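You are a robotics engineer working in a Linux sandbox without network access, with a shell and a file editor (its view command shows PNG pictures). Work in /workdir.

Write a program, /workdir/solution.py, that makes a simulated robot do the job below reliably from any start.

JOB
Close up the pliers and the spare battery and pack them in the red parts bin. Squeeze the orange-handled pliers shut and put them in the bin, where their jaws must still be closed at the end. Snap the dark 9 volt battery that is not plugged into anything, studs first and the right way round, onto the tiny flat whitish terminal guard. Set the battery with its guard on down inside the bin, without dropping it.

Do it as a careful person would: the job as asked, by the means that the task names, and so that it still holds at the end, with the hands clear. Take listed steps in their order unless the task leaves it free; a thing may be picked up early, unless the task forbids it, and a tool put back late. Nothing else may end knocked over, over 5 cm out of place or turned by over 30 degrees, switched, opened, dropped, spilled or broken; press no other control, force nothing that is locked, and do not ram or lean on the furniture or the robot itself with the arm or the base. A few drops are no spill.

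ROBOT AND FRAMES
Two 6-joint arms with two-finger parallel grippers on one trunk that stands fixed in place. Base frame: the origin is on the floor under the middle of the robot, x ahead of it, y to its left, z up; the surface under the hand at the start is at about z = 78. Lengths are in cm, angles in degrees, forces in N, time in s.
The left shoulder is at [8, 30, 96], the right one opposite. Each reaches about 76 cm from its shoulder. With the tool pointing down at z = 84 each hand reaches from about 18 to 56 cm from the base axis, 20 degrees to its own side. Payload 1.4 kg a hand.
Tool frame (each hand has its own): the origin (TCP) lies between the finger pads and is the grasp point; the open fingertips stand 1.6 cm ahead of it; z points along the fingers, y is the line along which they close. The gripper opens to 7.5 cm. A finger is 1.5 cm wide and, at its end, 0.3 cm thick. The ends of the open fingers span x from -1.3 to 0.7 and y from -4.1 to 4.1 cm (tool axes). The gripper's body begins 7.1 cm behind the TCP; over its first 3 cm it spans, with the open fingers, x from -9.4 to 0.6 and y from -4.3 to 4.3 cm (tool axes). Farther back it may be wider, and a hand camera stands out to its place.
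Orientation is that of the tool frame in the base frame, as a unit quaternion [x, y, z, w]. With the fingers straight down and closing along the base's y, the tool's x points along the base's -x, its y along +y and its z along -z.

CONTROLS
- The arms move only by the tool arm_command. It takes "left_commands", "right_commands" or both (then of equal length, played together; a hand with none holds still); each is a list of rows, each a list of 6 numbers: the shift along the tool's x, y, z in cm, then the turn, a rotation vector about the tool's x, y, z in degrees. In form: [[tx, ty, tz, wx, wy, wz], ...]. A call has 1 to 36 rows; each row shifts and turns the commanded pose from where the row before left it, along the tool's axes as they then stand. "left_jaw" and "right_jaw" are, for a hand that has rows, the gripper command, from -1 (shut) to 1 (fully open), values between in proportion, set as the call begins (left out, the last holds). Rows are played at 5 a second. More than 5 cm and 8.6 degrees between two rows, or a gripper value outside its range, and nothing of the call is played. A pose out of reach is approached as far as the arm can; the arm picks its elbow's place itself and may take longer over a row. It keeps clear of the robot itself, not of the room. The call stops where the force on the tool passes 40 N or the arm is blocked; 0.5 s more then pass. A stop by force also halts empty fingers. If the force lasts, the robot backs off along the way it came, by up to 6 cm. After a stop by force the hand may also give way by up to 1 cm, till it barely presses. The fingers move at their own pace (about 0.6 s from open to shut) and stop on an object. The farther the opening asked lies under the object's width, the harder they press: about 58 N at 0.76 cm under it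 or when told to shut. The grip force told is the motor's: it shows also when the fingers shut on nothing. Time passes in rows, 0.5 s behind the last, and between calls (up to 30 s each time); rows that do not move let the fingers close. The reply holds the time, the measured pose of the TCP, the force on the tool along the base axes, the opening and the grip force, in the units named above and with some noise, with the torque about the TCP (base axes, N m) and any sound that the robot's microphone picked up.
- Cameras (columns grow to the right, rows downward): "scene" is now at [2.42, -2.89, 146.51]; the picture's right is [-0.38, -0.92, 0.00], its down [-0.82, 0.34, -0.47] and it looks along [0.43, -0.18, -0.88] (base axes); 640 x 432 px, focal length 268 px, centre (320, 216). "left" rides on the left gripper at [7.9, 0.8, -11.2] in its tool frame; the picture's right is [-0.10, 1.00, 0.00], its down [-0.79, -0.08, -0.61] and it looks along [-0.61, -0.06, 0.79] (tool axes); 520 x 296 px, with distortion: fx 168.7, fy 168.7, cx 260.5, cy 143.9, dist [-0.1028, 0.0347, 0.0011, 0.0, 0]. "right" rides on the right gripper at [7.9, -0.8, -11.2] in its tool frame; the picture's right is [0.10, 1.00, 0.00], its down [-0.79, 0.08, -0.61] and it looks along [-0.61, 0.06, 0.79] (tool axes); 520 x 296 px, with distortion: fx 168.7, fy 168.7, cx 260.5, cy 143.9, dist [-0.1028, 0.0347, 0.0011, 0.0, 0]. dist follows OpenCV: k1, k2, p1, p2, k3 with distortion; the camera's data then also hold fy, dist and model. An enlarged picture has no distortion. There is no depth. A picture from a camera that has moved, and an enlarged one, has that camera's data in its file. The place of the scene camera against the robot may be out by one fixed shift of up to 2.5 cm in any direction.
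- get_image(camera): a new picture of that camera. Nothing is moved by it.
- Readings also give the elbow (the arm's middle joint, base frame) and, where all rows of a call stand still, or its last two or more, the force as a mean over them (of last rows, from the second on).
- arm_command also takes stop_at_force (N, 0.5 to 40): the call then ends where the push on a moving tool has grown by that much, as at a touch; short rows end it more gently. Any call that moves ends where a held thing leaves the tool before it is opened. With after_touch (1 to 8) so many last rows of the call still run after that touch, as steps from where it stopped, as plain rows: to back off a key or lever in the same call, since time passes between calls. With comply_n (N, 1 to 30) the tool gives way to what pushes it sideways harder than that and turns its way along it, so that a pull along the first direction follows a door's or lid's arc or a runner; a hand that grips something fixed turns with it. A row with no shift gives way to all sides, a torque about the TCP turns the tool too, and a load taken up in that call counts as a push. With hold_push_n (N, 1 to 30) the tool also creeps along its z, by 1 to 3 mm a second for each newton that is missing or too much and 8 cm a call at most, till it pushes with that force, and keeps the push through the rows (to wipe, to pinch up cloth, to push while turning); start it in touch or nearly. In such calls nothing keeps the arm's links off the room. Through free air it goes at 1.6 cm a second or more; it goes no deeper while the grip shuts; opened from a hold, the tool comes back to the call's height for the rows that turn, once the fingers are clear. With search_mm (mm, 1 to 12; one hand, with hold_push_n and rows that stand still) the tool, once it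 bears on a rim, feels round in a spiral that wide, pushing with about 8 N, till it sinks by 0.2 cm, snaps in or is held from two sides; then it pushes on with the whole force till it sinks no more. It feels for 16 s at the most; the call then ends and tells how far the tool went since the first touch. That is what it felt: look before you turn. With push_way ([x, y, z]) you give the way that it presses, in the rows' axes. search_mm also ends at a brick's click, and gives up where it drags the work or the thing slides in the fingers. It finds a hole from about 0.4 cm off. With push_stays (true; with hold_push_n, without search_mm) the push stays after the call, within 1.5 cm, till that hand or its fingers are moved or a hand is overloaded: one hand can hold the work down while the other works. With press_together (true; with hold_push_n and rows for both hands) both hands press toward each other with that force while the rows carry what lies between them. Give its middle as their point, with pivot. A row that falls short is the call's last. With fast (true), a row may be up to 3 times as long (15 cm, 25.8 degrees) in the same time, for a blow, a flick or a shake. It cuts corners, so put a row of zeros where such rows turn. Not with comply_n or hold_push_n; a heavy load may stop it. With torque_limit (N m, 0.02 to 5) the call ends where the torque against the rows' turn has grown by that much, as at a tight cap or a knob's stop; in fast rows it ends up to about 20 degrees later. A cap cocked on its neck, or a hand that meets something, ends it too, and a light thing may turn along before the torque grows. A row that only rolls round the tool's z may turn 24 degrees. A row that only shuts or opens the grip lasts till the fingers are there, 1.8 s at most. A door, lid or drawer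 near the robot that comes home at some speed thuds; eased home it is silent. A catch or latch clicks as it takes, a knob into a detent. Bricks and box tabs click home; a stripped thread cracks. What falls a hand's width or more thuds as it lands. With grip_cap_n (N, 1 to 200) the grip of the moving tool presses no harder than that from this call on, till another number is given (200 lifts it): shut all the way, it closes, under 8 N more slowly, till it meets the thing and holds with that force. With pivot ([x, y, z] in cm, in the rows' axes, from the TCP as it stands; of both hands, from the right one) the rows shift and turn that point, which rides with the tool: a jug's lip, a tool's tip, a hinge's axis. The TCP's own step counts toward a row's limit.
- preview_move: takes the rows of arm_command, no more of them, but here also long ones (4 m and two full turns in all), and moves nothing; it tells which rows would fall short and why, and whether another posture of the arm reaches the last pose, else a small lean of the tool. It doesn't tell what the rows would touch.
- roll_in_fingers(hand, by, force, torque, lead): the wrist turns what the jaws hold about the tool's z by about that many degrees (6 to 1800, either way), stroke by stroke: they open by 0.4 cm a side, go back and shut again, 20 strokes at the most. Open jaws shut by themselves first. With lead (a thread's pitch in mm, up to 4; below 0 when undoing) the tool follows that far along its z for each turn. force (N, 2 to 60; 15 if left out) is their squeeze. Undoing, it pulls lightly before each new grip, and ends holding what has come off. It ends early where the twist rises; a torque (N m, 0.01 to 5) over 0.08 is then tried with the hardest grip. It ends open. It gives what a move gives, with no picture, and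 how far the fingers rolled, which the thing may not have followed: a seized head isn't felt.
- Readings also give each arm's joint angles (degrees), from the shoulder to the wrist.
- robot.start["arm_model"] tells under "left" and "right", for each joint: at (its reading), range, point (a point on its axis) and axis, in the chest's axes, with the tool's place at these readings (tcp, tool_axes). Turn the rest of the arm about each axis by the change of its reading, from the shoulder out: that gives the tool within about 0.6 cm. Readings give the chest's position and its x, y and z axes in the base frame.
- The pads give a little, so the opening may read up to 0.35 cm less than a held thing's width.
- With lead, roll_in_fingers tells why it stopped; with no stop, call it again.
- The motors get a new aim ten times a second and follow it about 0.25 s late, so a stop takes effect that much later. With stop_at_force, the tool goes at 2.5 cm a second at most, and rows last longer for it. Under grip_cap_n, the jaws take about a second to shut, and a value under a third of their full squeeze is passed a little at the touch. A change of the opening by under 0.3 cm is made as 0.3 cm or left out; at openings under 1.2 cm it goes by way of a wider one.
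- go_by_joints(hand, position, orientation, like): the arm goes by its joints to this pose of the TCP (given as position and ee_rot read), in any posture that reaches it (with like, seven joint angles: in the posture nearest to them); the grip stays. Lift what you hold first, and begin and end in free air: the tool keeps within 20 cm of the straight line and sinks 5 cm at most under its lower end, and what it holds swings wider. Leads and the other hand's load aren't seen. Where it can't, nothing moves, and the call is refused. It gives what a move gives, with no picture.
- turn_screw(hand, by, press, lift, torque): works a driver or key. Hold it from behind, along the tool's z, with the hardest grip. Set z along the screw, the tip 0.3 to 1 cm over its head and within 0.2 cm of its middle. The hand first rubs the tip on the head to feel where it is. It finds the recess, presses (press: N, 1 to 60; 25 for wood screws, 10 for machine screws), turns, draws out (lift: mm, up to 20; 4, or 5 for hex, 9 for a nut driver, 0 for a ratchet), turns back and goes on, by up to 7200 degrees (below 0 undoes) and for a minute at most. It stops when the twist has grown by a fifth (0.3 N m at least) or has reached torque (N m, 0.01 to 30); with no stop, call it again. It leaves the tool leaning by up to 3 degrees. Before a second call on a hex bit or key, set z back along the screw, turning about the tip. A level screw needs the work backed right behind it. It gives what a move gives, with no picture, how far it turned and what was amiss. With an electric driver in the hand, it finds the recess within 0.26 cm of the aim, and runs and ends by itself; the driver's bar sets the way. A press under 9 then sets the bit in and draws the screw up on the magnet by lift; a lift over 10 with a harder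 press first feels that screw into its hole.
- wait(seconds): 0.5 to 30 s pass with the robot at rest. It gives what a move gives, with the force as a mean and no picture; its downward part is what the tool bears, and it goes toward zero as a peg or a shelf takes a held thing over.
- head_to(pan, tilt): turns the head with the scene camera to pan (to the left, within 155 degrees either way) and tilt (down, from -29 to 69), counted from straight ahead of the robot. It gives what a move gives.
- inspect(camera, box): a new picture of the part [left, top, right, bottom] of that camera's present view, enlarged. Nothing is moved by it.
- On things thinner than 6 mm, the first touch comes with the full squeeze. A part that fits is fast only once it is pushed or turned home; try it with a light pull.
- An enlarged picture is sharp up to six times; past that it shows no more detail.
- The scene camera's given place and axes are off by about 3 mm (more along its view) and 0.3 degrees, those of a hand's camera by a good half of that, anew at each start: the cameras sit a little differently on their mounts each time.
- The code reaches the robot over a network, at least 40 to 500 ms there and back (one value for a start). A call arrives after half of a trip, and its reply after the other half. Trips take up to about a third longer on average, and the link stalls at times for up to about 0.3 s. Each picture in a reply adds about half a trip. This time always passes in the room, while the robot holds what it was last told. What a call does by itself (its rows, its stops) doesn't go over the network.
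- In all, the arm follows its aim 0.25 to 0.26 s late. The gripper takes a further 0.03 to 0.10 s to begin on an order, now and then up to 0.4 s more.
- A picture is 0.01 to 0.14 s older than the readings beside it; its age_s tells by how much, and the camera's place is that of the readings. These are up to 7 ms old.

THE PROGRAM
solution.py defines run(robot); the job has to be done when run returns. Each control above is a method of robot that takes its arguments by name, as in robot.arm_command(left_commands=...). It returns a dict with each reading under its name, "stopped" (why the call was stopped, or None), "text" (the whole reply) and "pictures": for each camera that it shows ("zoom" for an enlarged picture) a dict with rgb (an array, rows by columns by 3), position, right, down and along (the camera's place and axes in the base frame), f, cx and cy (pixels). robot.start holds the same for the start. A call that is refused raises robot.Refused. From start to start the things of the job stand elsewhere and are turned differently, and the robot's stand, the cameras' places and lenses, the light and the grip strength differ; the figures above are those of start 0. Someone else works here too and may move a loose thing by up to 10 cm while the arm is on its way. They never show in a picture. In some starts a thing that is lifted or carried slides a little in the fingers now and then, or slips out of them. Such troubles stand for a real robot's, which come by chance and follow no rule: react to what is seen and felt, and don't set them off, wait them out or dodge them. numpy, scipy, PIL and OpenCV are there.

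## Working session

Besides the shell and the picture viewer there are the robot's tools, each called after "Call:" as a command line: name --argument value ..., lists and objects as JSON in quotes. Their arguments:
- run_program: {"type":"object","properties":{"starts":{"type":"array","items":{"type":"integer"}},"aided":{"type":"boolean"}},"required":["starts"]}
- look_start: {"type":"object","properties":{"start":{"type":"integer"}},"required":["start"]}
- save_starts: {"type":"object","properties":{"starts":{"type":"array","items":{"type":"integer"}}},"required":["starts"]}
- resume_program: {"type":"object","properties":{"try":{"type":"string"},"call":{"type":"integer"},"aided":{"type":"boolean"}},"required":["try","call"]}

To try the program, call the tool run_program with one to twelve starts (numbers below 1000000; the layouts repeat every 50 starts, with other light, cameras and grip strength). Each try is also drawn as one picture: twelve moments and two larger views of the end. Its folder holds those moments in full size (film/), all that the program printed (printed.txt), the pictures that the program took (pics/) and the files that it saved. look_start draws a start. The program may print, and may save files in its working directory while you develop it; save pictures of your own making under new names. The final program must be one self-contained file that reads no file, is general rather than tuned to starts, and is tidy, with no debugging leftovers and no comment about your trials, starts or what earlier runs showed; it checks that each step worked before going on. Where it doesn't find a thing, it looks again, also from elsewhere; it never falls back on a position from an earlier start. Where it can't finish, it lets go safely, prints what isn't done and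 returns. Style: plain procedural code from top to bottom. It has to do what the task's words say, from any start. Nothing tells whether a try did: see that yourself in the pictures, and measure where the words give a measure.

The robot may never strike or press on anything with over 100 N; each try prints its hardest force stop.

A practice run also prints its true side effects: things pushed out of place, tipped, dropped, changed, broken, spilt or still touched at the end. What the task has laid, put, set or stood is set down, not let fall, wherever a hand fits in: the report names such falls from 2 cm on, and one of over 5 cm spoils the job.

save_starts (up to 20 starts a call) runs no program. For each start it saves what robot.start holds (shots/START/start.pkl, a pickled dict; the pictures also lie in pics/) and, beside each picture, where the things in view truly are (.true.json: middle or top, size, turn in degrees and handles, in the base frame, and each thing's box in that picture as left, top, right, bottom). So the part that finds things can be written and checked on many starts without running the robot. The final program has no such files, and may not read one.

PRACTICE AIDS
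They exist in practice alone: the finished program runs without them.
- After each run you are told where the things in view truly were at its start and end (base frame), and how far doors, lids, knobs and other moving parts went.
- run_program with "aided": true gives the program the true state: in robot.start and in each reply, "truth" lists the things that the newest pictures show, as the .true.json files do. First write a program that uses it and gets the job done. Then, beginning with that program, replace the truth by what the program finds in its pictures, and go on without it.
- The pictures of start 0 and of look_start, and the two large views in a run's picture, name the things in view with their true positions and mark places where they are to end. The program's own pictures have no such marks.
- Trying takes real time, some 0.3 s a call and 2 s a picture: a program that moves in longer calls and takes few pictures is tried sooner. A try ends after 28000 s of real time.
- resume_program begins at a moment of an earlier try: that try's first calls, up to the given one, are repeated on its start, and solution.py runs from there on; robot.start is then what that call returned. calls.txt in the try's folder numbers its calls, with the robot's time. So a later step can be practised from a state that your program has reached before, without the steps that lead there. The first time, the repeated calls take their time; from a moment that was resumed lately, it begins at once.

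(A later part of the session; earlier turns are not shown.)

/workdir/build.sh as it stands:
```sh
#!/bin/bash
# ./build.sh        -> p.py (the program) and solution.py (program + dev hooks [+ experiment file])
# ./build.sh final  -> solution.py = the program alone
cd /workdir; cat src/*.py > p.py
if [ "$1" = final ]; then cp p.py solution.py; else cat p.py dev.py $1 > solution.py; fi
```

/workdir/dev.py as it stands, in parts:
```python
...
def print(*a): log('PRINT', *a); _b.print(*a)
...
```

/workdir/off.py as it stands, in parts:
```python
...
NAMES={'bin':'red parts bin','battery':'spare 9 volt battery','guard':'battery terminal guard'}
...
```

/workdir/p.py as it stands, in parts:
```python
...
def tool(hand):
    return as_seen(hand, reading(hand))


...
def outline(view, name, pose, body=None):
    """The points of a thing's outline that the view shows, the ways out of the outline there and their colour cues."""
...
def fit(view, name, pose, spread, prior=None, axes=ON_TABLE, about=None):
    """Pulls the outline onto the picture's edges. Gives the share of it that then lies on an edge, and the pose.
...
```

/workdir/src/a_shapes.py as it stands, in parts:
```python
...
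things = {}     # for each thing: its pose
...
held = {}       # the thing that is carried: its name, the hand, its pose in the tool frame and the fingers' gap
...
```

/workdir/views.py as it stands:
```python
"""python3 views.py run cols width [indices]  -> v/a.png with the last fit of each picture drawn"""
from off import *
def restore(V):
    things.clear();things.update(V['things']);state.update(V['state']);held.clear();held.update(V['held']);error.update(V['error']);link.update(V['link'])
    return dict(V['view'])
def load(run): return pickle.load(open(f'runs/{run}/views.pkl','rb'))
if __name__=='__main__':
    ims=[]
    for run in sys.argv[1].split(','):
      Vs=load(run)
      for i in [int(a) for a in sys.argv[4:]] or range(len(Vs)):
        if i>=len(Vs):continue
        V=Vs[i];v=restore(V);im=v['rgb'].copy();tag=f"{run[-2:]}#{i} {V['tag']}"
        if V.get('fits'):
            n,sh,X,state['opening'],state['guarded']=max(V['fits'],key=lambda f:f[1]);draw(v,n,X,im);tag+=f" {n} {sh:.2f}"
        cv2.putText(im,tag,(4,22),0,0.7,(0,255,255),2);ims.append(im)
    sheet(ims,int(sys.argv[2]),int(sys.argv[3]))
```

View /workdir/v/a.png

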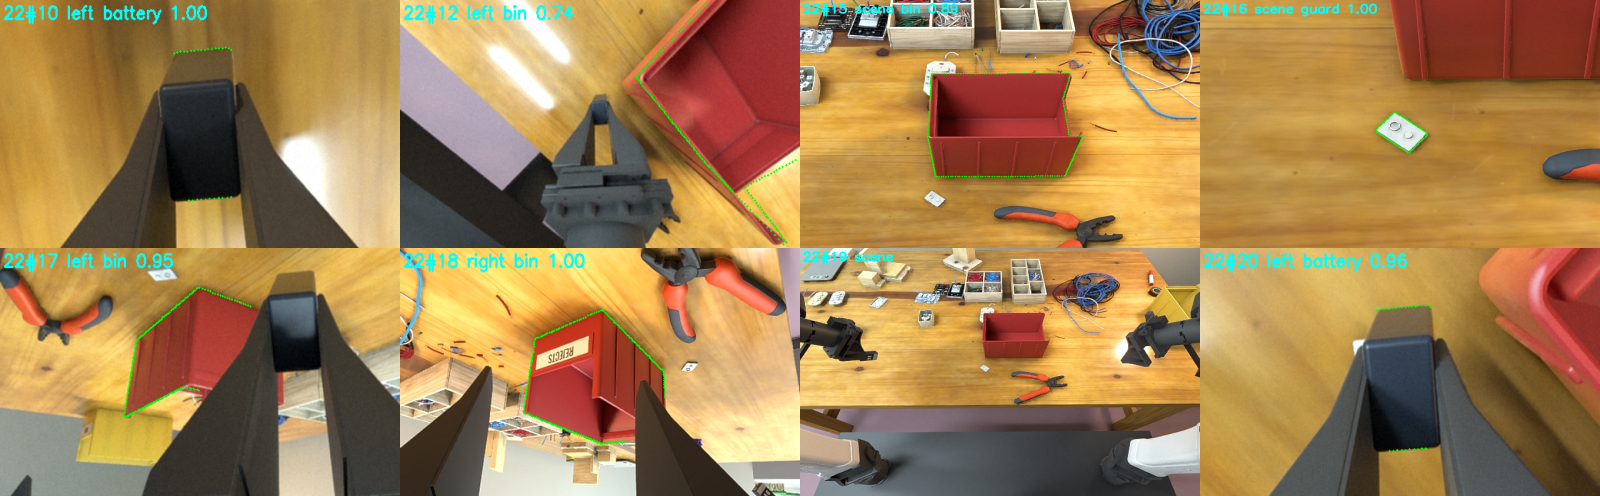

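```bash
cd /workdir; ./build.sh; cat > t22.py <<'E'
from views import *
np.set_printoptions(precision=1)
import glob,os
for run in sorted(os.path.basename(r) for r in glob.glob('runs/01[689]_*')):
    Vs=load(run);n=0
    for i,V in enumerate(Vs):
        if not (V.get('fits') and V['fits'][0][0]=='guard' and V['held'].get('name')=='battery' and V['tag']!='scene'):continue
        v=restore(V);g=V['fits'][-1][2];b=things['battery']
        if b[2,3]<80.2 or V['fits'][-1][1]<0.6:continue
        n+=1
        if n>2:break
        sh,g2=fit(v,'guard',g,(1,1,1,5,5,5))
        sb,b2=fit(v,'battery',b,(.5,.5,.2,5,5,5),axes=tool(held['hand'])[:3,[0,2,1]])
        ray=b[:3,3]-v['pose'][:3,3];u=ray[:2]/norm(ray[:2]);U=np.array([u,[-u[1],u[0]]])
        t=lambda X:np.degrees(U@X[:2,2])
        print(run,i,f"h {b[2,3]-78:.1f} n {len(outline(v,'guard',g2)[0])} sh {sh:.2f} guard {t(g2)} batt {t(b)} free batt {t(b2)} -> rel {norm(t(b)-t(g2)):.1f} / {norm(t(b2)-t(g2)):.1f} believed {norm(t(b)):.1f} true {V['T'][NAMES['battery']]['tilt']} gap {held['gap']}")
E
python3 t22.py
```

```text
016_start0 36 h 4.7 n 128 sh 0.99 guard [2.9 2. ] batt [ 0.7 -1.1] free batt [ 1.2 -1.1] -> rel 3.7 / 3.5 believed 1.3 true 2 gap 2.53
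016_start0 37 h 2.4 n 88 sh 0.99 guard [1.  1.9] batt [-0.1  0.4] free batt [0.4 0.3] -> rel 1.9 / 1.7 believed 0.4 true 1 gap 2.53
016_start1 37 h 4.3 n 128 sh 1.00 guard [0.7 0.4] batt [0.5 0.3] free batt [-1.   0.4] -> rel 0.2 / 1.7 believed 0.6 true 0 gap 1.62
016_start1 38 h 2.3 n 89 sh 0.99 guard [-1.  0.] batt [0.2 0.3] free batt [-1.  -0.1] -> rel 1.2 / 0.1 believed 0.4 true 0 gap 1.62
016_start7 32 h 5.0 n 128 sh 1.00 guard [-0.6 -0.1] batt [-1.2  0.4] free batt [-1.5  0.6] -> rel 0.8 / 1.1 believed 1.3 true 1 gap 2.53
016_start7 33 h 2.6 n 128 sh 0.95 guard [0.2 0.1] batt [0.  0.2] free batt [0.9 0.3] -> rel 0.2 / 0.8 believed 0.2 true 1 gap 2.53
018_start0 14 h 4.9 n 128 sh 0.98 guard [2.9 2.2] batt [ 1.2 -0.5] free batt [ 1.3 -0.6] -> rel 3.2 / 3.3 believed 1.3 true 2 gap 2.53
018_start0 15 h 2.6 n 97 sh 1.00 guard [2.1 1.9] batt [-0.2  0.1] free batt [ 4.6 -0.2] -> rel 2.9 / 3.3 believed 0.2 true 2 gap 2.53
018_start12 13 h 4.5 n 81 sh 1.00 guard [-0.1 -0.5] batt [ 1.5 -0. ] free batt [0.8 0. ] -> rel 1.7 / 1.1 believed 1.5 true 4 gap 1.63
018_start12 14 h 2.4 n 72 sh 0.97 guard [-0.8 -2. ] batt [-0.2  0.3] free batt [-0.9  0.4] -> rel 2.3 / 2.3 believed 0.4 true 3 gap 1.63
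018_start15 13 h 4.5 n 98 sh 1.00 guard [2.8 0.6] batt [-0.9 -0.7] free batt [-1.8 -0.6] -> rel 3.9 / 4.8 believed 1.1 true 2 gap 1.63
018_start15 14 h 2.6 n 73 sh 0.99 guard [-0.2  1.2] batt [11.9  1.6] free batt [11.3  1.6] -> rel 12.1 / 11.5 believed 12.0 true 11 gap 1.63
018_start7 14 h 4.8 n 128 sh 0.96 guard [ 4.  -0.1] batt [-0.4  0.1] free batt [-0.5  0.3] -> rel 4.4 / 4.5 believed 0.5 true 1 gap 2.53
018_start7 15 h 2.5 n 128 sh 0.92 guard [-0.1  0. ] batt [0.1 0.1] free batt [ 0.6 -0. ] -> rel 0.3 / 0.7 believed 0.2 true 0 gap 2.53
018_start8 13 h 4.6 n 128 sh 0.99 guard [2.2 0.8] batt [-1.5 -2.6] free batt [-1.8 -2.3] -> rel 5.1 / 5.1 believed 3.0 true 4 gap 1.62
018_start8 14 h 2.5 n 94 sh 1.00 guard [1.2 1.4] batt [0.1 0.2] free batt [-0.4  0.6] -> rel 1.6 / 1.9 believed 0.2 true 1 gap 1.62
018_start9 13 h 4.5 n 128 sh 0.96 guard [3.2 0.1] batt [-0.5  0.4] free batt [-2.1  0.6] -> rel 3.7 / 5.3 believed 0.7 true 1 gap 1.62
018_start9 14 h 2.6 n 97 sh 1.00 guard [ 0.3 -0.6] batt [ -1.8 -11.8] free batt [ -2.8 -11.3] -> rel 11.4 / 11.1 believed 11.9 true 12 gap 1.62
019_start0 14 h 4.5 n 128 sh 0.98 guard [3.9 1.3] batt [ 2.3 -0.7] free batt [ 2.7 -0.7] -> rel 2.6 / 2.3 believed 2.4 true 2 gap 2.53
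019_start0 15 h 2.5 n 90 sh 1.00 guard [1.5 1.3] batt [-0.2  0.1] free batt [ 0.1 -0.1] -> rel 2.0 / 1.9 believed 0.2 true 2 gap 2.53
019_start1 13 h 4.2 n 99 sh 1.00 guard [0.5 0.6] batt [1.9 0.4] free batt [1.4 0.5] -> rel 1.4 / 0.9 believed 2.0 true 3 gap 1.62
019_start1 14 h 2.5 n 98 sh 1.00 guard [0.9 1. ] batt [-0.1  0.1] free batt [-0.8  0. ] -> rel 1.3 / 2.0 believed 0.1 true 1 gap 1.62
019_start14 19 h 4.7 n 97 sh 1.00 guard [-0.2  0.2] batt [ 0.3 -0.3] free batt [-0.9 -0.2] -> rel 0.8 / 0.8 believed 0.4 true 1 gap 1.62
019_start14 20 h 2.5 n 89 sh 1.00 guard [1.4 0.3] batt [0.  0.1] free batt [-0.4  0. ] -> rel 1.4 / 1.8 believed 0.1 true 0 gap 1.62
019_start7 14 h 4.8 n 128 sh 0.96 guard [ 4.1 -0. ] batt [-0.3  0.1] free batt [-0.3  0.3] -> rel 4.4 / 4.5 believed 0.3 true 0 gap 2.53
019_start7 15 h 2.3 n 128 sh 0.94 guard [0.5 0.1] batt [ 0.1 -0.2] free batt [ 0.3 -0.1] -> rel 0.5 / 0.2 believed 0.2 true 0 gap 2.53
019_start8 13 h 4.6 n 128 sh 1.00 guard [2.4 1. ] batt [ 0.2 -2.5] free batt [-0.8 -2.2] -> rel 4.1 / 4.4 believed 2.5 true 4 gap 1.62
019_start8 14 h 2.4 n 78 sh 1.00 guard [0.3 1.2] batt [ 0.2 -0. ] free batt [-0.9  0.2] -> rel 1.2 / 1.6 believed 0.2 true 2 gap 1.62
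```

```bash
cd /workdir && ls && wc -l src/*.py && cat src/a_shapes.py src/b_plan.py
```

```text
bak
build.sh
dev.py
e1.py
e2.py
e3.py
e4.py
e5.py
e6.py
e7.py
err.pkl
fitbin0.py
kin.py
lg.sh
lib0.py
lib1.py
lib2.py
log.txt
mont.py
o1.txt
o2.txt
off.py
old
p.py
pics
runs
shots
show.py
solution.py
src
start0
t1.py
t10.py
t11.py
t12.py
t13.py
t14.py
t15.py
t16.py
t17.py
t18.py
t19.py
t2.py
t20.py
t21.py
t22.py
t3.py
t4.py
t5.py
t6.py
t7.py
t8.py
t9.py
tab.py
top.py
v
views.py
vis.py
x1.py
x2.py
x3.py
x4.py
x5.py
  240 src/a_shapes.py
  280 src/b_plan.py
  248 src/c_sight.py
  158 src/d_motion.py
   98 src/e_look.py
  167 src/f_job.py
 1191 total
"""Squeezes the pliers shut and packs them in the red bin, then snaps the spare battery onto its guard and packs it too.

Poses are 4 x 4 matrices in cm. The things are found by fitting their outlines to the pictures. The hands do not lie
quite where their readings say, so before each close move a hand's own camera is used to set its readings right.
"""
import functools
import itertools

import cv2
import numpy as np
from numpy.linalg import inv, norm
from scipy.spatial import ConvexHull
from scipy.spatial.transform import Rotation

TABLE = 78.0
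FULL_GAP = 7.5
SIDE = {"left": 1, "right": -1}

link = {}       # the robot and its newest readings
cameras = {}    # for each camera: its whole view; for a hand's camera, as seen from the tool
error = {}      # for each hand: the shift and turn from its reading to where it is seen to be
wanted = {}     # for each hand: the reading that it was last sent to
aim = {}        # for each hand: the pose that its motors are told, which its soft joints stay short of
things = {}     # for each thing: its pose
state = {}      # what else is known of the things
held = {}       # the thing that is carried: its name, the hand, its pose in the tool frame and the fingers' gap
dice = np.random.default_rng(0)


class Trouble(Exception):
    """A step did not work."""


# ---------------------------------------------------------------- poses

def turn(axes, degrees):
    return Rotation.from_euler(axes, degrees, degrees=True).as_matrix()


def rotation(vector):
    return Rotation.from_rotvec(vector, degrees=True).as_matrix()


def rotation_vector(axes):
    return Rotation.from_matrix(axes).as_rotvec(degrees=True)


def frame(place=(0, 0, 0), axes=np.eye(3)):
    place, axes = np.asarray(place, float), np.asarray(axes)
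    pose = np.zeros(np.broadcast_shapes(place.shape[:-1], axes.shape[:-2]) + (4, 4))
    pose[..., :3, :3], pose[..., :3, 3], pose[..., 3, 3] = axes, place, 1
    return pose


def apply(pose, points):
    points = np.asarray(points, float)
    if points.ndim == 1:
        return pose[..., :3, :3] @ points + pose[..., :3, 3]
    return points @ np.swapaxes(pose[..., :3, :3], -1, -2) + pose[..., None, :3, 3]


def moved(pose, shift):
    return frame(pose[..., :3, 3] + shift, pose[..., :3, :3])


def raised(pose, height):
    return moved(pose, np.multiply.outer(height, (0, 0, 1)))


def turned(pose, axes, about):
    return frame(about - axes @ about, axes) @ pose


def squared(pose, way, about):
    """The pose, turned till the nearest of its axes lies along the way."""
    shares = way @ pose[:3, :3]
    nearest = abs(shares).argmax()
    return turned(pose, Rotation.align_vectors(way, pose[:3, nearest] * np.sign(shares[nearest]))[0].as_matrix(), about)


def difference(pose, other):
    """The shift and the rotation vector that lead from one pose to the other."""
    return other[..., :3, 3] - pose[..., :3, 3], rotation_vector(other[..., :3, :3] @ inv(pose[..., :3, :3]))


def between(pose, other, share):
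    shift, angle = difference(pose, other)
    return frame(pose[:3, 3] + np.multiply.outer(share, shift), rotation(np.multiply.outer(share, angle)) @ pose[:3, :3])


def pointing(yaw, pitch=0.0):
    """Tool axes with the fingers down, the hand's camera looking toward yaw, the fingers swung that way by pitch."""
    return turn("z", yaw) @ np.diag([-1.0, 1, -1]) @ turn("y", -pitch)


# ---------------------------------------------------------------- shapes

GREY, RED, DARK, GRIP, GRIP_ON_RED, GREY_OR_DARK = range(6)     # the colour cue that sets a piece off from its surroundings
CUES = np.array([(-0.5, -0.5, 1), (1, -1.6, 0.3), (-0.33, -0.33, -0.33), (0, -1, 0), (0, 1, -1)], "f4") / 255
CIRCLE = [(np.cos(a), np.sin(a)) for a in np.arange(16) * np.pi / 8]
BIN_FLOOR = 0.4
GUARD_TOP = 0.4
STUDS_MEET = 0.6        # the battery's height over the table when its studs bear on the guard's
PLIERS_OPEN = 30


def block(xs, ys, zs):
    return np.array(list(itertools.product(xs, ys, zs)), float)


def rounded_block(xs, ys, zs, radius):
    corners = block(xs, ys, zs)
    signs = np.sign(corners - corners.mean(0))
    ways = block((0, 1), (0, 1), (0, 1))[1:]
    ways /= norm(ways, axis=1)[:, None]
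    return (corners[:, None] + signs[:, None] * (ways - 1) * radius).reshape(-1, 3)


def disc(x, y, radius, zs):
    return np.array([(x + radius * c, y + radius * s, z) for c, s in CIRCLE for z in zs])


def piece(corners, cue=None, spacing=0.5):
    """A convex piece. Each point along its edges comes with the edge's way and the normals of the two faces there."""
    hull = ConvexHull(corners)
    normals, edges = hull.equations[:, :3], []
    for k, face in enumerate(hull.simplices):
        for i, other in enumerate(hull.neighbors[k]):
            if k < other and normals[k] @ normals[other] < 0.9999:
                a, b = corners[np.delete(face, i)]
                count = round(norm(b - a) / spacing)
                edges += [(a + (b - a) * (j + 0.5) / count, (b - a) / norm(b - a), normals[k], normals[other]) for j in range(count)]
    return {"corners": corners[hull.vertices], "planes": np.unique(hull.equations.round(5), axis=0),
            "edges": np.reshape(edges, (-1, 4, 3)), "cue": cue}


def shape(pieces, spacing=1.0):
    """A body made of convex pieces, with points spread over it about that far apart."""
    points = np.vstack([part["corners"] for part in pieces] + [part["edges"][:, 0] for part in pieces])
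    outermost = (points @ block(*[(-1, 0, 1)] * 3).T).argmax(0)
    points = points[np.union1d(outermost, np.unique(np.round(points / spacing * 2), axis=0, return_index=True)[1])]
    drawn = [part for part in pieces if part["cue"] is not None] or pieces
    return {"pieces": pieces, "points": points, "middle": (points.min(0) + points.max(0)) / 2, "size": norm(np.ptp(points, axis=0)),
            "edges": np.vstack([part["edges"] for part in drawn]),
            "cues": np.concatenate([[part["cue"]] * len(part["edges"]) for part in drawn])}


@functools.cache
def pliers_shape(opening, face):
    """Origin under the pivot, x toward the jaws. The curved handle lies toward +y, or with face -1 toward -y."""
    curved = [(-0.6, 1.3, 2.5), (-1.7, 0.35, 3.35), (-2.8, 0.35, 3.42), (-4.6, 1.2, 3.48), (-7, 1.52, 3.92), (-10, 1.72, 4.18),
              (-12, 1.75, 3.92), (-13.3, 1.65, 3.5), (-14.05, 1.9, 3.0), (-14.35, 2.3, 2.55)]
    straight = [(-1.6, 1.1, 2.3), (-2, 0.65, 2.9), (-3.2, 0.27, 3.24), (-5.3, 0.58, 2.67), (-11.5, 0.27, 2.6), (-13.5, 0.42, 2.44),
                (-14.7, 0.65, 2.2), (-15.2, 1.0, 1.85), (-15.4, 1.3, 1.55)]
    jaw = np.array([(x, y, z) for x, y in [(0.5, -1.55), (2, -1.5), (4, -1.15), (5.95, -0.5), (5.95, 0), (0.5, 0)] for z in (0.45, 1.35)])
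    pieces = [piece(disc(0, 0, 1.25, (0.3, 1.5)))]
    for sections, side in ((curved, face), (straight, -face)):
        rings = [[(x, (inner + outer + (outer - inner) * c) / 2, 0.9 + min(0.4 * (outer - inner), 0.9) * s) for c, s in CIRCLE]
                 for x, inner, outer in sections]
        half = [(np.array(a + b), GRIP) for a, b in zip(rings, rings[1:])] + [(jaw, GREY), (block((-1.7, 0.2), (0, 1.6), (0.6, 1.2)), None)]
        pieces += [piece(corners * [1, side, 1] @ turn("z", side * opening / 2), cue, 0.4) for corners, cue in half]
    return shape(pieces, 2.0)


@functools.cache
def bin_shape():
    """Origin under the middle, the low front wall toward -y."""
    pieces = []
    for xs, ys, height in (((-1, -0.96), (-1, 1), 12.5), ((0.96, 1), (-1, 1), 12.5), ((-1, 1), (0.96, 1), 12.5),
                           ((-1, 1), (-1, -0.97), 6.15), ((-1, 1), (-1, 1), BIN_FLOOR)):
        corners = block(xs, ys, (0, height))
        corners[:, :2] *= [7.0, 11.3] + corners[:, 2:] * 0.036
        pieces.append(piece(corners, RED, 0.4))
    return shape(pieces)


def guard_plate(top):
    return piece(rounded_block((-1.5, 1.5), (-1, 1), (top - GUARD_TOP, top), 0.04), GREY, 0.08)


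@functools.cache
def guard_shape():
    """Origin under the middle, the ring toward +x and the small stud toward -x."""
    return shape([guard_plate(GUARD_TOP), piece(block((-1, 1), (-0.35, 0.35), (0.3, 0.6)))])


@functools.cache
def battery_shape(guarded):
    """Origin between the ends of the studs, the small one toward +x; the labels' dark parts end short of that end."""
    case = piece(rounded_block((-1.3, 1.3), (-0.85, 0.85), (0.25, 4.65), 0.1), GREY_OR_DARK, 0.1)
    labels = piece(block((-1.1, 1.1), (-0.85, 0.85), (1.44, 4.5)), DARK, 0.1)
    labels["edges"] = labels["edges"][(labels["edges"][:, 0, 2] < 1.45) & (abs(labels["edges"][:, 1, 0]) > 0.9)]
    return shape([case, labels, piece(block((-1, 0.9), (-0.35, 0.35), (0, 0.3)))] + [guard_plate(0)] * guarded)


def shape_of(name):
    if name == "pliers":
        return pliers_shape(state["opening"], state["face"])
    if name == "battery":
        return battery_shape(state["guarded"])
    return bin_shape() if name == "bin" else guard_shape()


def hand_shape(hand, gap):
    return gripper_shape(SIDE[hand], round(gap * 5) / 5)


@functools.cache
def gripper_shape(side, gap):
    """In the tool frame: the fingers, the gripper's body, the wrist, the camera and its stalk."""
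    tip = block((-0.8, 0.6), (0, 0.3), (1.6,))
    middle = np.array([(0.7, 0, -1.5), (-3.4, 0, -1.5), (-3.4, 0.6, -1.5), (0.7, 0.9, -1.5)])
    root = block((-9.5, 0.8), (0, 2.3), (-5.3, -7.1))
    parts = [(np.vstack(pair) + [0, gap / 2, 0]) * [1, way, 1] for pair in ((tip, middle), (middle, root)) for way in (1, -1)]
    parts += [block((-9.6, 0.8), (-4.3, 4.3), (-8.5, -5.8)), block((-9.4, -7), (-1.5, 1.5), (-11.3, -8.5)),
              disc(-4.4, 0, 3, (-8.5, -21))[np.arange(32) % 4 < 2],
              block((-1.1, 1.1), (-1.1, 1.1), (-1.1, 1.1)) @ turn("y", 38) + [8.7, 0.85 * side, -12.0],
              np.vstack([block((x,), (y - 0.4, y + 0.4), (-12.3, -11.4)) for x, y in ((-1.5, 0), (7.5, 0.8 * side))])]
    return shape([piece(corners, spacing=1.0) for corners in parts])


def middle_of(name, pose):
    return apply(pose, shape_of(name)["middle"])


def lowest(poses, points):
    return (poses[..., 2, :3] @ points.T).min(-1) + poses[..., 2, 3]


def resting(name, poses, floor=TABLE):
    return raised(poses, floor - lowest(poses, shape_of(name)["points"]))


def in_bin(name, pose):
    return name != "bin" and "bin" in things and (abs(apply(inv(things["bin"]), middle_of(name, pose))[:2]) < (7, 11.3)).all()


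def levelled(name, pose):
    """The nearest pose in which the thing rests on one of its sides."""
    return resting(name, squared(pose, (0, 0, 1), middle_of(name, pose)), TABLE + BIN_FLOOR * in_bin(name, pose))


# ---------------------------------------------------------------- the arms

UPPER_ARM, FOREARM, ELBOW_STRAIGHT, WRIST, HAND, OFFSET = 26.4, 25.23, 13.76, 7.4, 16.63, 4.4
LEAST_BEND = 14     # degrees; a straighter arm cannot be steered finely
LEVEL_TOOL = np.array([[0, 0, 1.0], [0, 1, 0], [-1, 0, 0]])


def shoulder(hand):
    return np.array([6.0, 30 * SIDE[hand], 96])


def as_seen(hand, pose):
    shift, axes = error[hand]
    return frame(pose[..., :3, 3] + shift, axes @ pose[..., :3, :3])


def as_read(hand, pose):
    shift, axes = error[hand]
    return frame(pose[..., :3, 3] - shift, axes.T @ pose[..., :3, :3])


def reading(hand):
    return frame(link[hand + "_position"], Rotation.from_quat(link[hand + "_ee_rot"]).as_matrix())


def tool(hand):
    return as_seen(hand, reading(hand))


def gap_of(hand):
    return link[hand + "_finger_gap"]


def joints(hand, poses):
    """The six joint angles that come nearest to tool poses, and how many degrees they keep from the arm's limits."""
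    poses = as_read(hand, poses.reshape(-1, 4, 4))
    wrist = apply(poses, (-OFFSET, 0, -HAND)) - shoulder(hand)
    swing = np.degrees(np.arctan2(wrist[:, 1], wrist[:, 0]))
    axes = turn("z", -swing[:, None]) @ poses[:, :3, :3]
    dip, slant = np.arctan2(-axes[:, 2, 2], axes[:, 0, 2]), np.arcsin(np.clip(axes[:, 1, 2], -1, 1))
    out = np.hypot(wrist[:, 0], wrist[:, 1]) - 2 - WRIST * np.cos(dip)
    up = wrist[:, 2] + WRIST * np.sin(dip)
    span = np.hypot(out, up)
    bend = np.arccos(np.clip((span ** 2 - UPPER_ARM ** 2 - FOREARM ** 2) / (2 * UPPER_ARM * FOREARM), -1, np.cos(np.radians(LEAST_BEND))))
    lean = 90 - np.degrees(np.arctan2(up, out) + np.arctan2(FOREARM * np.sin(bend), UPPER_ARM + FOREARM * np.cos(bend)))
    elbow = np.degrees(bend) + ELBOW_STRAIGHT
    dip, slant = np.degrees(dip), np.degrees(slant)
    rest = np.swapaxes(turn("YZ", np.c_[dip, slant]) @ LEVEL_TOOL, 1, 2) @ axes
    q = np.c_[swing, lean, elbow, dip - lean - elbow + 90, slant, np.degrees(np.arctan2(rest[:, 1, 0], rest[:, 0, 0]))]
    slack = [(UPPER_ARM + FOREARM - span) * 6, lean + 40, 165 - elbow, 88 - abs(q[:, 3]), 80 - abs(slant), 118 - abs(q[:, 5])]
    return q, np.min(slack, axis=0)


def tool_poses(hand, q):
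    """The tool poses for rows of joint angles."""
    swing, lean, elbow, flex, slant, roll = q.reshape(-1, 6).T
    dip = lean + elbow - 90 + flex
    falls = np.radians([lean - 90, lean + elbow - 90 - ELBOW_STRAIGHT, dip])
    lengths = np.array([UPPER_ARM, FOREARM, WRIST])
    out, up = 2 + lengths @ np.cos(falls), -lengths @ np.sin(falls)
    wrist = shoulder(hand) + np.c_[out * np.cos(np.radians(swing)), out * np.sin(np.radians(swing)), up]
    axes = turn("ZYZ", np.c_[swing, dip, slant]) @ LEVEL_TOOL @ turn("z", roll[:, None])
    return as_seen(hand, frame(wrist + axes @ [OFFSET, 0, HAND], axes))


def parked(hand):
    """Out of the head's view and the other arm's way, with the hand's camera toward the middle of the table."""
    return as_seen(hand, frame((36, 38 * SIDE[hand], 99), pointing(-45 * SIDE[hand], 35)))


def other_hand(hand):
    return "left" if hand == "right" else "right"


# ---------------------------------------------------------------- room to move

AMPLE = 3.0         # cm of room that are as good as any more
HOVER = 4.0         # cm above its goal from which a hand goes straight down
PLAY_TO_GRIP, PLAY_TO_LEAVE = 1.6, 0.7      # cm by which the fingers stand wider than the thing
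BIN_WALLS = [((-7.5, -11.75, 0), (-6.9, 11.75, 12.5)), ((6.9, -11.75, 0), (7.5, 11.75, 12.5)),
             ((-7.5, 11.3, 0), (7.5, 11.75, 12.5)), ((-7.5, 10.4, 10.5), (7.5, 11.75, 12.5)),
             ((-7.5, -11.75, 0), (7.5, -10.75, 6.2))]


def boxes_of(name, pose):
    """Boxes (pose, low corner, high corner) that enclose a thing."""
    if name == "bin":
        return [(pose, low, high) for low, high in BIN_WALLS]
    if name == "pliers":
        boxes = []
        for side, length, width in ((state["face"], 14.4, 4.2), (-state["face"], 15.4, 3.0)):
            half = pose @ frame(axes=turn("z", -side * state["opening"] / 2))
            for corners in (block((-length, -0.5), (0, side * width), (0, 1.8)), block((-0.5, 6), (0, -side * 1.6), (0, 1.4))):
                boxes.append((half, corners.min(0), corners.max(0)))
        return boxes
    return [(pose, shape_of(name)["points"].min(0), shape_of(name)["points"].max(0))]


def obstacles(hand, *left_out):
    boxes = [box for name, pose in things.items() if name not in left_out for box in boxes_of(name, pose)]
    return boxes + [(parked(other_hand(hand)), (-13, -8, -35), (12, 8, 3))]


def distance(poses, points, boxes):
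    """For each pose, how near the points that ride with it come to the boxes."""
    poses = poses.reshape(-1, 4, 4)
    near = np.full(len(poses), 2 * AMPLE)
    points = np.vstack([points.T, np.ones(len(points))]).astype("f4")
    bounds = block(*zip(points[:3].min(1), points[:3].max(1)))
    for pose, low, high in boxes:
        local = inv(moved(pose, pose[:3, :3] @ np.add(low, high) / 2)) @ poses
        half = (np.subtract(high, low) / 2).astype("f4")
        around = apply(local, bounds)
        close = np.flatnonzero((np.maximum(around.min(1), -around.max(1)) - half).max(1) < near)
        for some in np.array_split(close, len(close) // 100 + 1):
            out = abs(local[some, :3].astype("f4") @ points) - half[:, None]
            gaps = np.sqrt((np.maximum(out, 0) ** 2).sum(1)) + np.minimum(out.max(1), 0)
            near[some] = np.minimum(near[some], gaps.min(1))
    return near


def slack_as_room(slack):
    return (slack - 1) / 4


def room_to_work(hand, poses, gap, boxes):
    """The room that the hand has at these poses and above them; only its fingertips may come near the table."""
    points = hand_shape(hand, gap)["points"]
    poses = np.concatenate([poses, raised(poses, HOVER / 2)])
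    room = np.minimum(lowest(poses, points[points[:, 2] < -3]) - TABLE, slack_as_room(joints(hand, poses)[1]))
    room[room > -2] = np.minimum(room[room > -2], distance(poses[room > -2], points, boxes))
    return np.minimum(room.reshape(2, -1).min(0), AMPLE)


def room_to_pass(hand, poses):
    """The room that the hand and its load have at these poses."""
    points = hand_shape(hand, gap_of(hand))["points"]
    if held:
        points = np.vstack([points, apply(held["pose"], shape_of(held["name"])["points"])])
    return np.minimum(distance(poses, points, obstacles(hand, held.get("name"))), lowest(poses, points) - TABLE + 0.5)


def route(hand, goal):
    """A way for the hand: even moves of the joints through two turning points, which are shifted till there is room."""
    ends = np.array([tool(hand), goal])
    first, last = joints(hand, ends)[0]
    stations = np.r_[np.linspace(0, 1, 8, endpoint=False), np.linspace(1, 2, 14, endpoint=False), np.linspace(2, 3, 9)]
    tries = np.zeros((32, 2, 6))
    tries[:, :, 2] = list(itertools.product((0, 4, 8, 12), repeat=2)) * 2
    outward = ends[:, :3, 3] - shoulder(hand)
    tries[16:, :, 3:] = np.cross(outward / norm(outward, axis=1)[:, None], (0, 0, 1.5)) * tries[16:, :, 2:3]
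    for spread in np.geomspace(3, 0.4, 14):
        offsets = tries.reshape(-1, 6)
        around = np.tile(ends, (len(tries), 1, 1))
        q, slack = joints(hand, frame(around[:, :3, 3] + offsets[:, :3], rotation(offsets[:, 3:]) @ around[:, :3, :3]))
        corners = np.concatenate([np.tile(first, (len(tries), 1, 1)), q.reshape(-1, 2, 6), np.tile(last, (len(tries), 1, 1))], 1)
        poses = tool_poses(hand, blend(stations) @ corners)
        room = np.c_[room_to_pass(hand, poses).reshape(len(tries), -1), slack_as_room(slack).reshape(-1, 2)]
        tight = np.exp(-2 * np.maximum(room, 0)) - 4 * np.minimum(room, 0)
        cost = tight[:, 1:].max(1) + 3 * tight.mean(1) + 0.001 * norm(tries * [1, 1, 1, 0.4, 0.4, 0.4], axis=2).sum(1)
        best = cost.argmin()
        way, least = corners[best], room[best, 2:].min()
        if least > AMPLE - 0.5:
            break
        changes = dice.normal(size=tries.shape) * (dice.random(tries.shape) < 0.3) * [1, 1, 1, 3, 3, 2] * spread
        tries = tries[best] + changes * (np.arange(len(tries)) > 0)[:, None, None]
    return tool_poses(hand, blend(np.linspace(0, 3, 601)) @ way), least


def blend(stations):
    return np.maximum(1 - abs(stations[:, None] - np.arange(4)), 0)


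# ---------------------------------------------------------------- where to grip and where to put

def grips_of(name):
    """Ways to grip a thing: the hand, the tool's pose in the thing's frame, the width between the fingers and a dislike."""
    if name == "jaws":
        holds = [((ahead, 0, 0.9), 0.8, yaw, 4.2, (4.2 - ahead) / 4) for ahead in (4.2, 3.2) for yaw in (0, 180)]
    elif name == "pliers":
        holds = [((-4, 0.1 * state["face"], 0.9), 0.9, yaw, 6.5, 0) for yaw in (0, 180)]
    elif name == "guard":
        holds = [((0, 0, 0.2), 1.4, yaw + skew, 2 + yaw % 180 / 90 + abs(skew) / 20, abs(skew) / 60)
                 for yaw in range(0, 360, 90) for skew in (-20, 0, 20)]
    else:
        holds = [((0, 0, 3.85), 0.85, yaw, 2.6 if yaw % 180 else 1.7, 0) for yaw in range(0, 360, 90)]
    return [(hand, frame(point - pointing(yaw, pitch) @ (-0.1, 0, depth), pointing(yaw, pitch)), width, dislike + abs(pitch - 15) / 200)
            for hand in SIDE for point, depth, yaw, width, dislike in holds for pitch in range(-20, 51, 10)]


def present_grip():
    return [(held["hand"], inv(held["pose"]), held["gap"], 0)] if held else []


def on_floor(poses, floor=TABLE):
    """The tool poses, raised where the fingertips would lie under the floor."""
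    return raised(poses, np.maximum(floor - lowest(poses, block((-0.8, 0.6), (0,), (1.6,))), 0))


def rooms(name, poses, grips, left_out=(), play=PLAY_TO_GRIP):
    """The room for each grip (rows) with the thing at each of the poses (columns), and the fingers open by so much more."""
    boxes = {hand: obstacles(hand, name, *left_out) for hand in {grip[0] for grip in grips}}
    return np.array([room_to_work(hand, on_floor(poses @ grip), min(width + play, FULL_GAP), boxes[hand])
                     for hand, grip, width, _ in grips])


def goals_in_bin(name):
    """For each grip the best pose that is found for the thing on the bin's floor, and what the pose itself is worth.

    The pliers point toward the arm that will bring the battery, since there is room for that beside their jaws.
    """
    body, boxes, goals = shape_of(name), obstacles("left", name), []
    spread, steepest = ((2, 0.1, 6, 15, 2), 33) if name == "pliers" else ((3, 5, 60, 6, 6), 13)
    ways = (np.sign(things["bin"][0, 0] * (things["bin"][1, 3] - 6)) * 90,) if name == "pliers" else (-90, 90)
    for grip in grips_of(name) + present_grip():
        tries = dice.normal(size=(120, 5)) * spread + np.outer(dice.choice(ways, 120), (0, 0, 1, 0, 0))
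        for shrink in np.geomspace(0.6, 0.1, 9):
            poses = frame(np.clip(tries[:, :3], (-5, -9, 0), (5, 9, 0)), turn("ZXY", tries[:, 2:])) @ frame(-body["middle"])
            poses = resting(name, things["bin"] @ poses, TABLE + BIN_FLOOR)
            tilt = norm(tries[:, 3:], axis=1)
            own = enough(distance(poses, body["points"], boxes) + 0.3) - 0.3 * (tilt / steepest) ** 2 - np.maximum(tilt - steepest, 0)
            worth = own + enough(rooms(name, poses, [grip], play=PLAY_TO_LEAVE)[0])
            best = np.argsort(-worth)[:4]
            if worth[best[0]] < -60 * shrink:
                break
            tries = np.vstack([tries[best], np.repeat(tries[best], 12, axis=0) + dice.normal(size=(48, 5)) * spread * shrink])
        goals.append((poses[best[0]], own[best[0]]))
    return [np.array(column) for column in zip(*goals)]


def free_around(points):
    """How much free table there is around the places under the points."""
    cells = np.clip(np.round((points[..., :2] - GRID[0, 0, :2]) * 4).astype(int), 0, np.array(GRID.shape[:2]) - 1)
    return state["free"][cells[..., 0], cells[..., 1]]


def goals_on_table(name):
    """Poses for the thing on free table, and what they are worth."""
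    places = GRID[::12, ::12][state["free"][::12, ::12] > 3.5]
    places = places[norm(places[:, :2] - (38, 0), axis=1).argsort()[:80]]
    turns = frame(axes=turn("z", np.arange(0, 360, 30.0)[:, None])) @ frame(-shape_of(name)["middle"])
    poses = resting(name, (frame(places)[:, None] @ turns).reshape(-1, 4, 4))
    poses = poses[free_around(apply(poses, shape_of(name)["points"])).min(1) > 1]
    poses = poses[distance(poses, shape_of(name)["points"], obstacles("left", name)) > 2]
    return poses, -norm(middle_of(name, poses) - middle_of(name, things[name]), axis=1) / 200


def choose(name, goals, left_out=()):
    """The hand, grip, width and pose for the next move of a thing toward one of the goals, and whether that ends there.

    Where no grip has room both here and at a goal, the move ends on the table, where the thing can be gripped anew.
    """
    poses, own = goals
    grips = grips_of(name)
    now = present_grip() or grips
    dislikes, dislike_now = (np.array([grip[3:] for grip in some]) for some in (grips, now))
    here = np.full((1, 1), AMPLE) if held else rooms(name, things[name][None], grips)
    there = rooms(name, poses, now, left_out, PLAY_TO_LEAVE)
    worth = enough(here) + enough(there) + own - dislike_now
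    grip, goal = np.unravel_index(worth.argmax(), worth.shape)
    best, least, move = worth[grip, goal], min(here[grip, 0], there[grip, goal]), (*now[grip][:3], poses[goal], True)
    stops, nearness = goals_on_table(name)
    if least < 1.5 and len(stops):
        at_stop = rooms(name, stops, grips)
        at_goal = rooms(name, poses, grips, left_out, PLAY_TO_LEAVE) if held else there
        onward = (enough(at_stop) + (enough(at_goal) + own).max(1)[:, None] - dislikes).max(0)
        worth = enough(here) + enough(rooms(name, stops, now) if held else at_stop) - dislike_now + onward + nearness - 0.25
        grip, stop = np.unravel_index(worth.argmax(), worth.shape)
        if worth[grip, stop] > best:
            best, move = worth[grip, stop], (*now[grip][:3], stops[stop], False)
    if best < enough(-0.4):
        raise Trouble(f"no hand has room to move the {name}")
    return move


def enough(room):
    """What so much room is worth: the first centimetre counts most."""
    return -1.5 * np.exp(-np.maximum(room, 0)) + 9 * np.minimum(room, 0)
```

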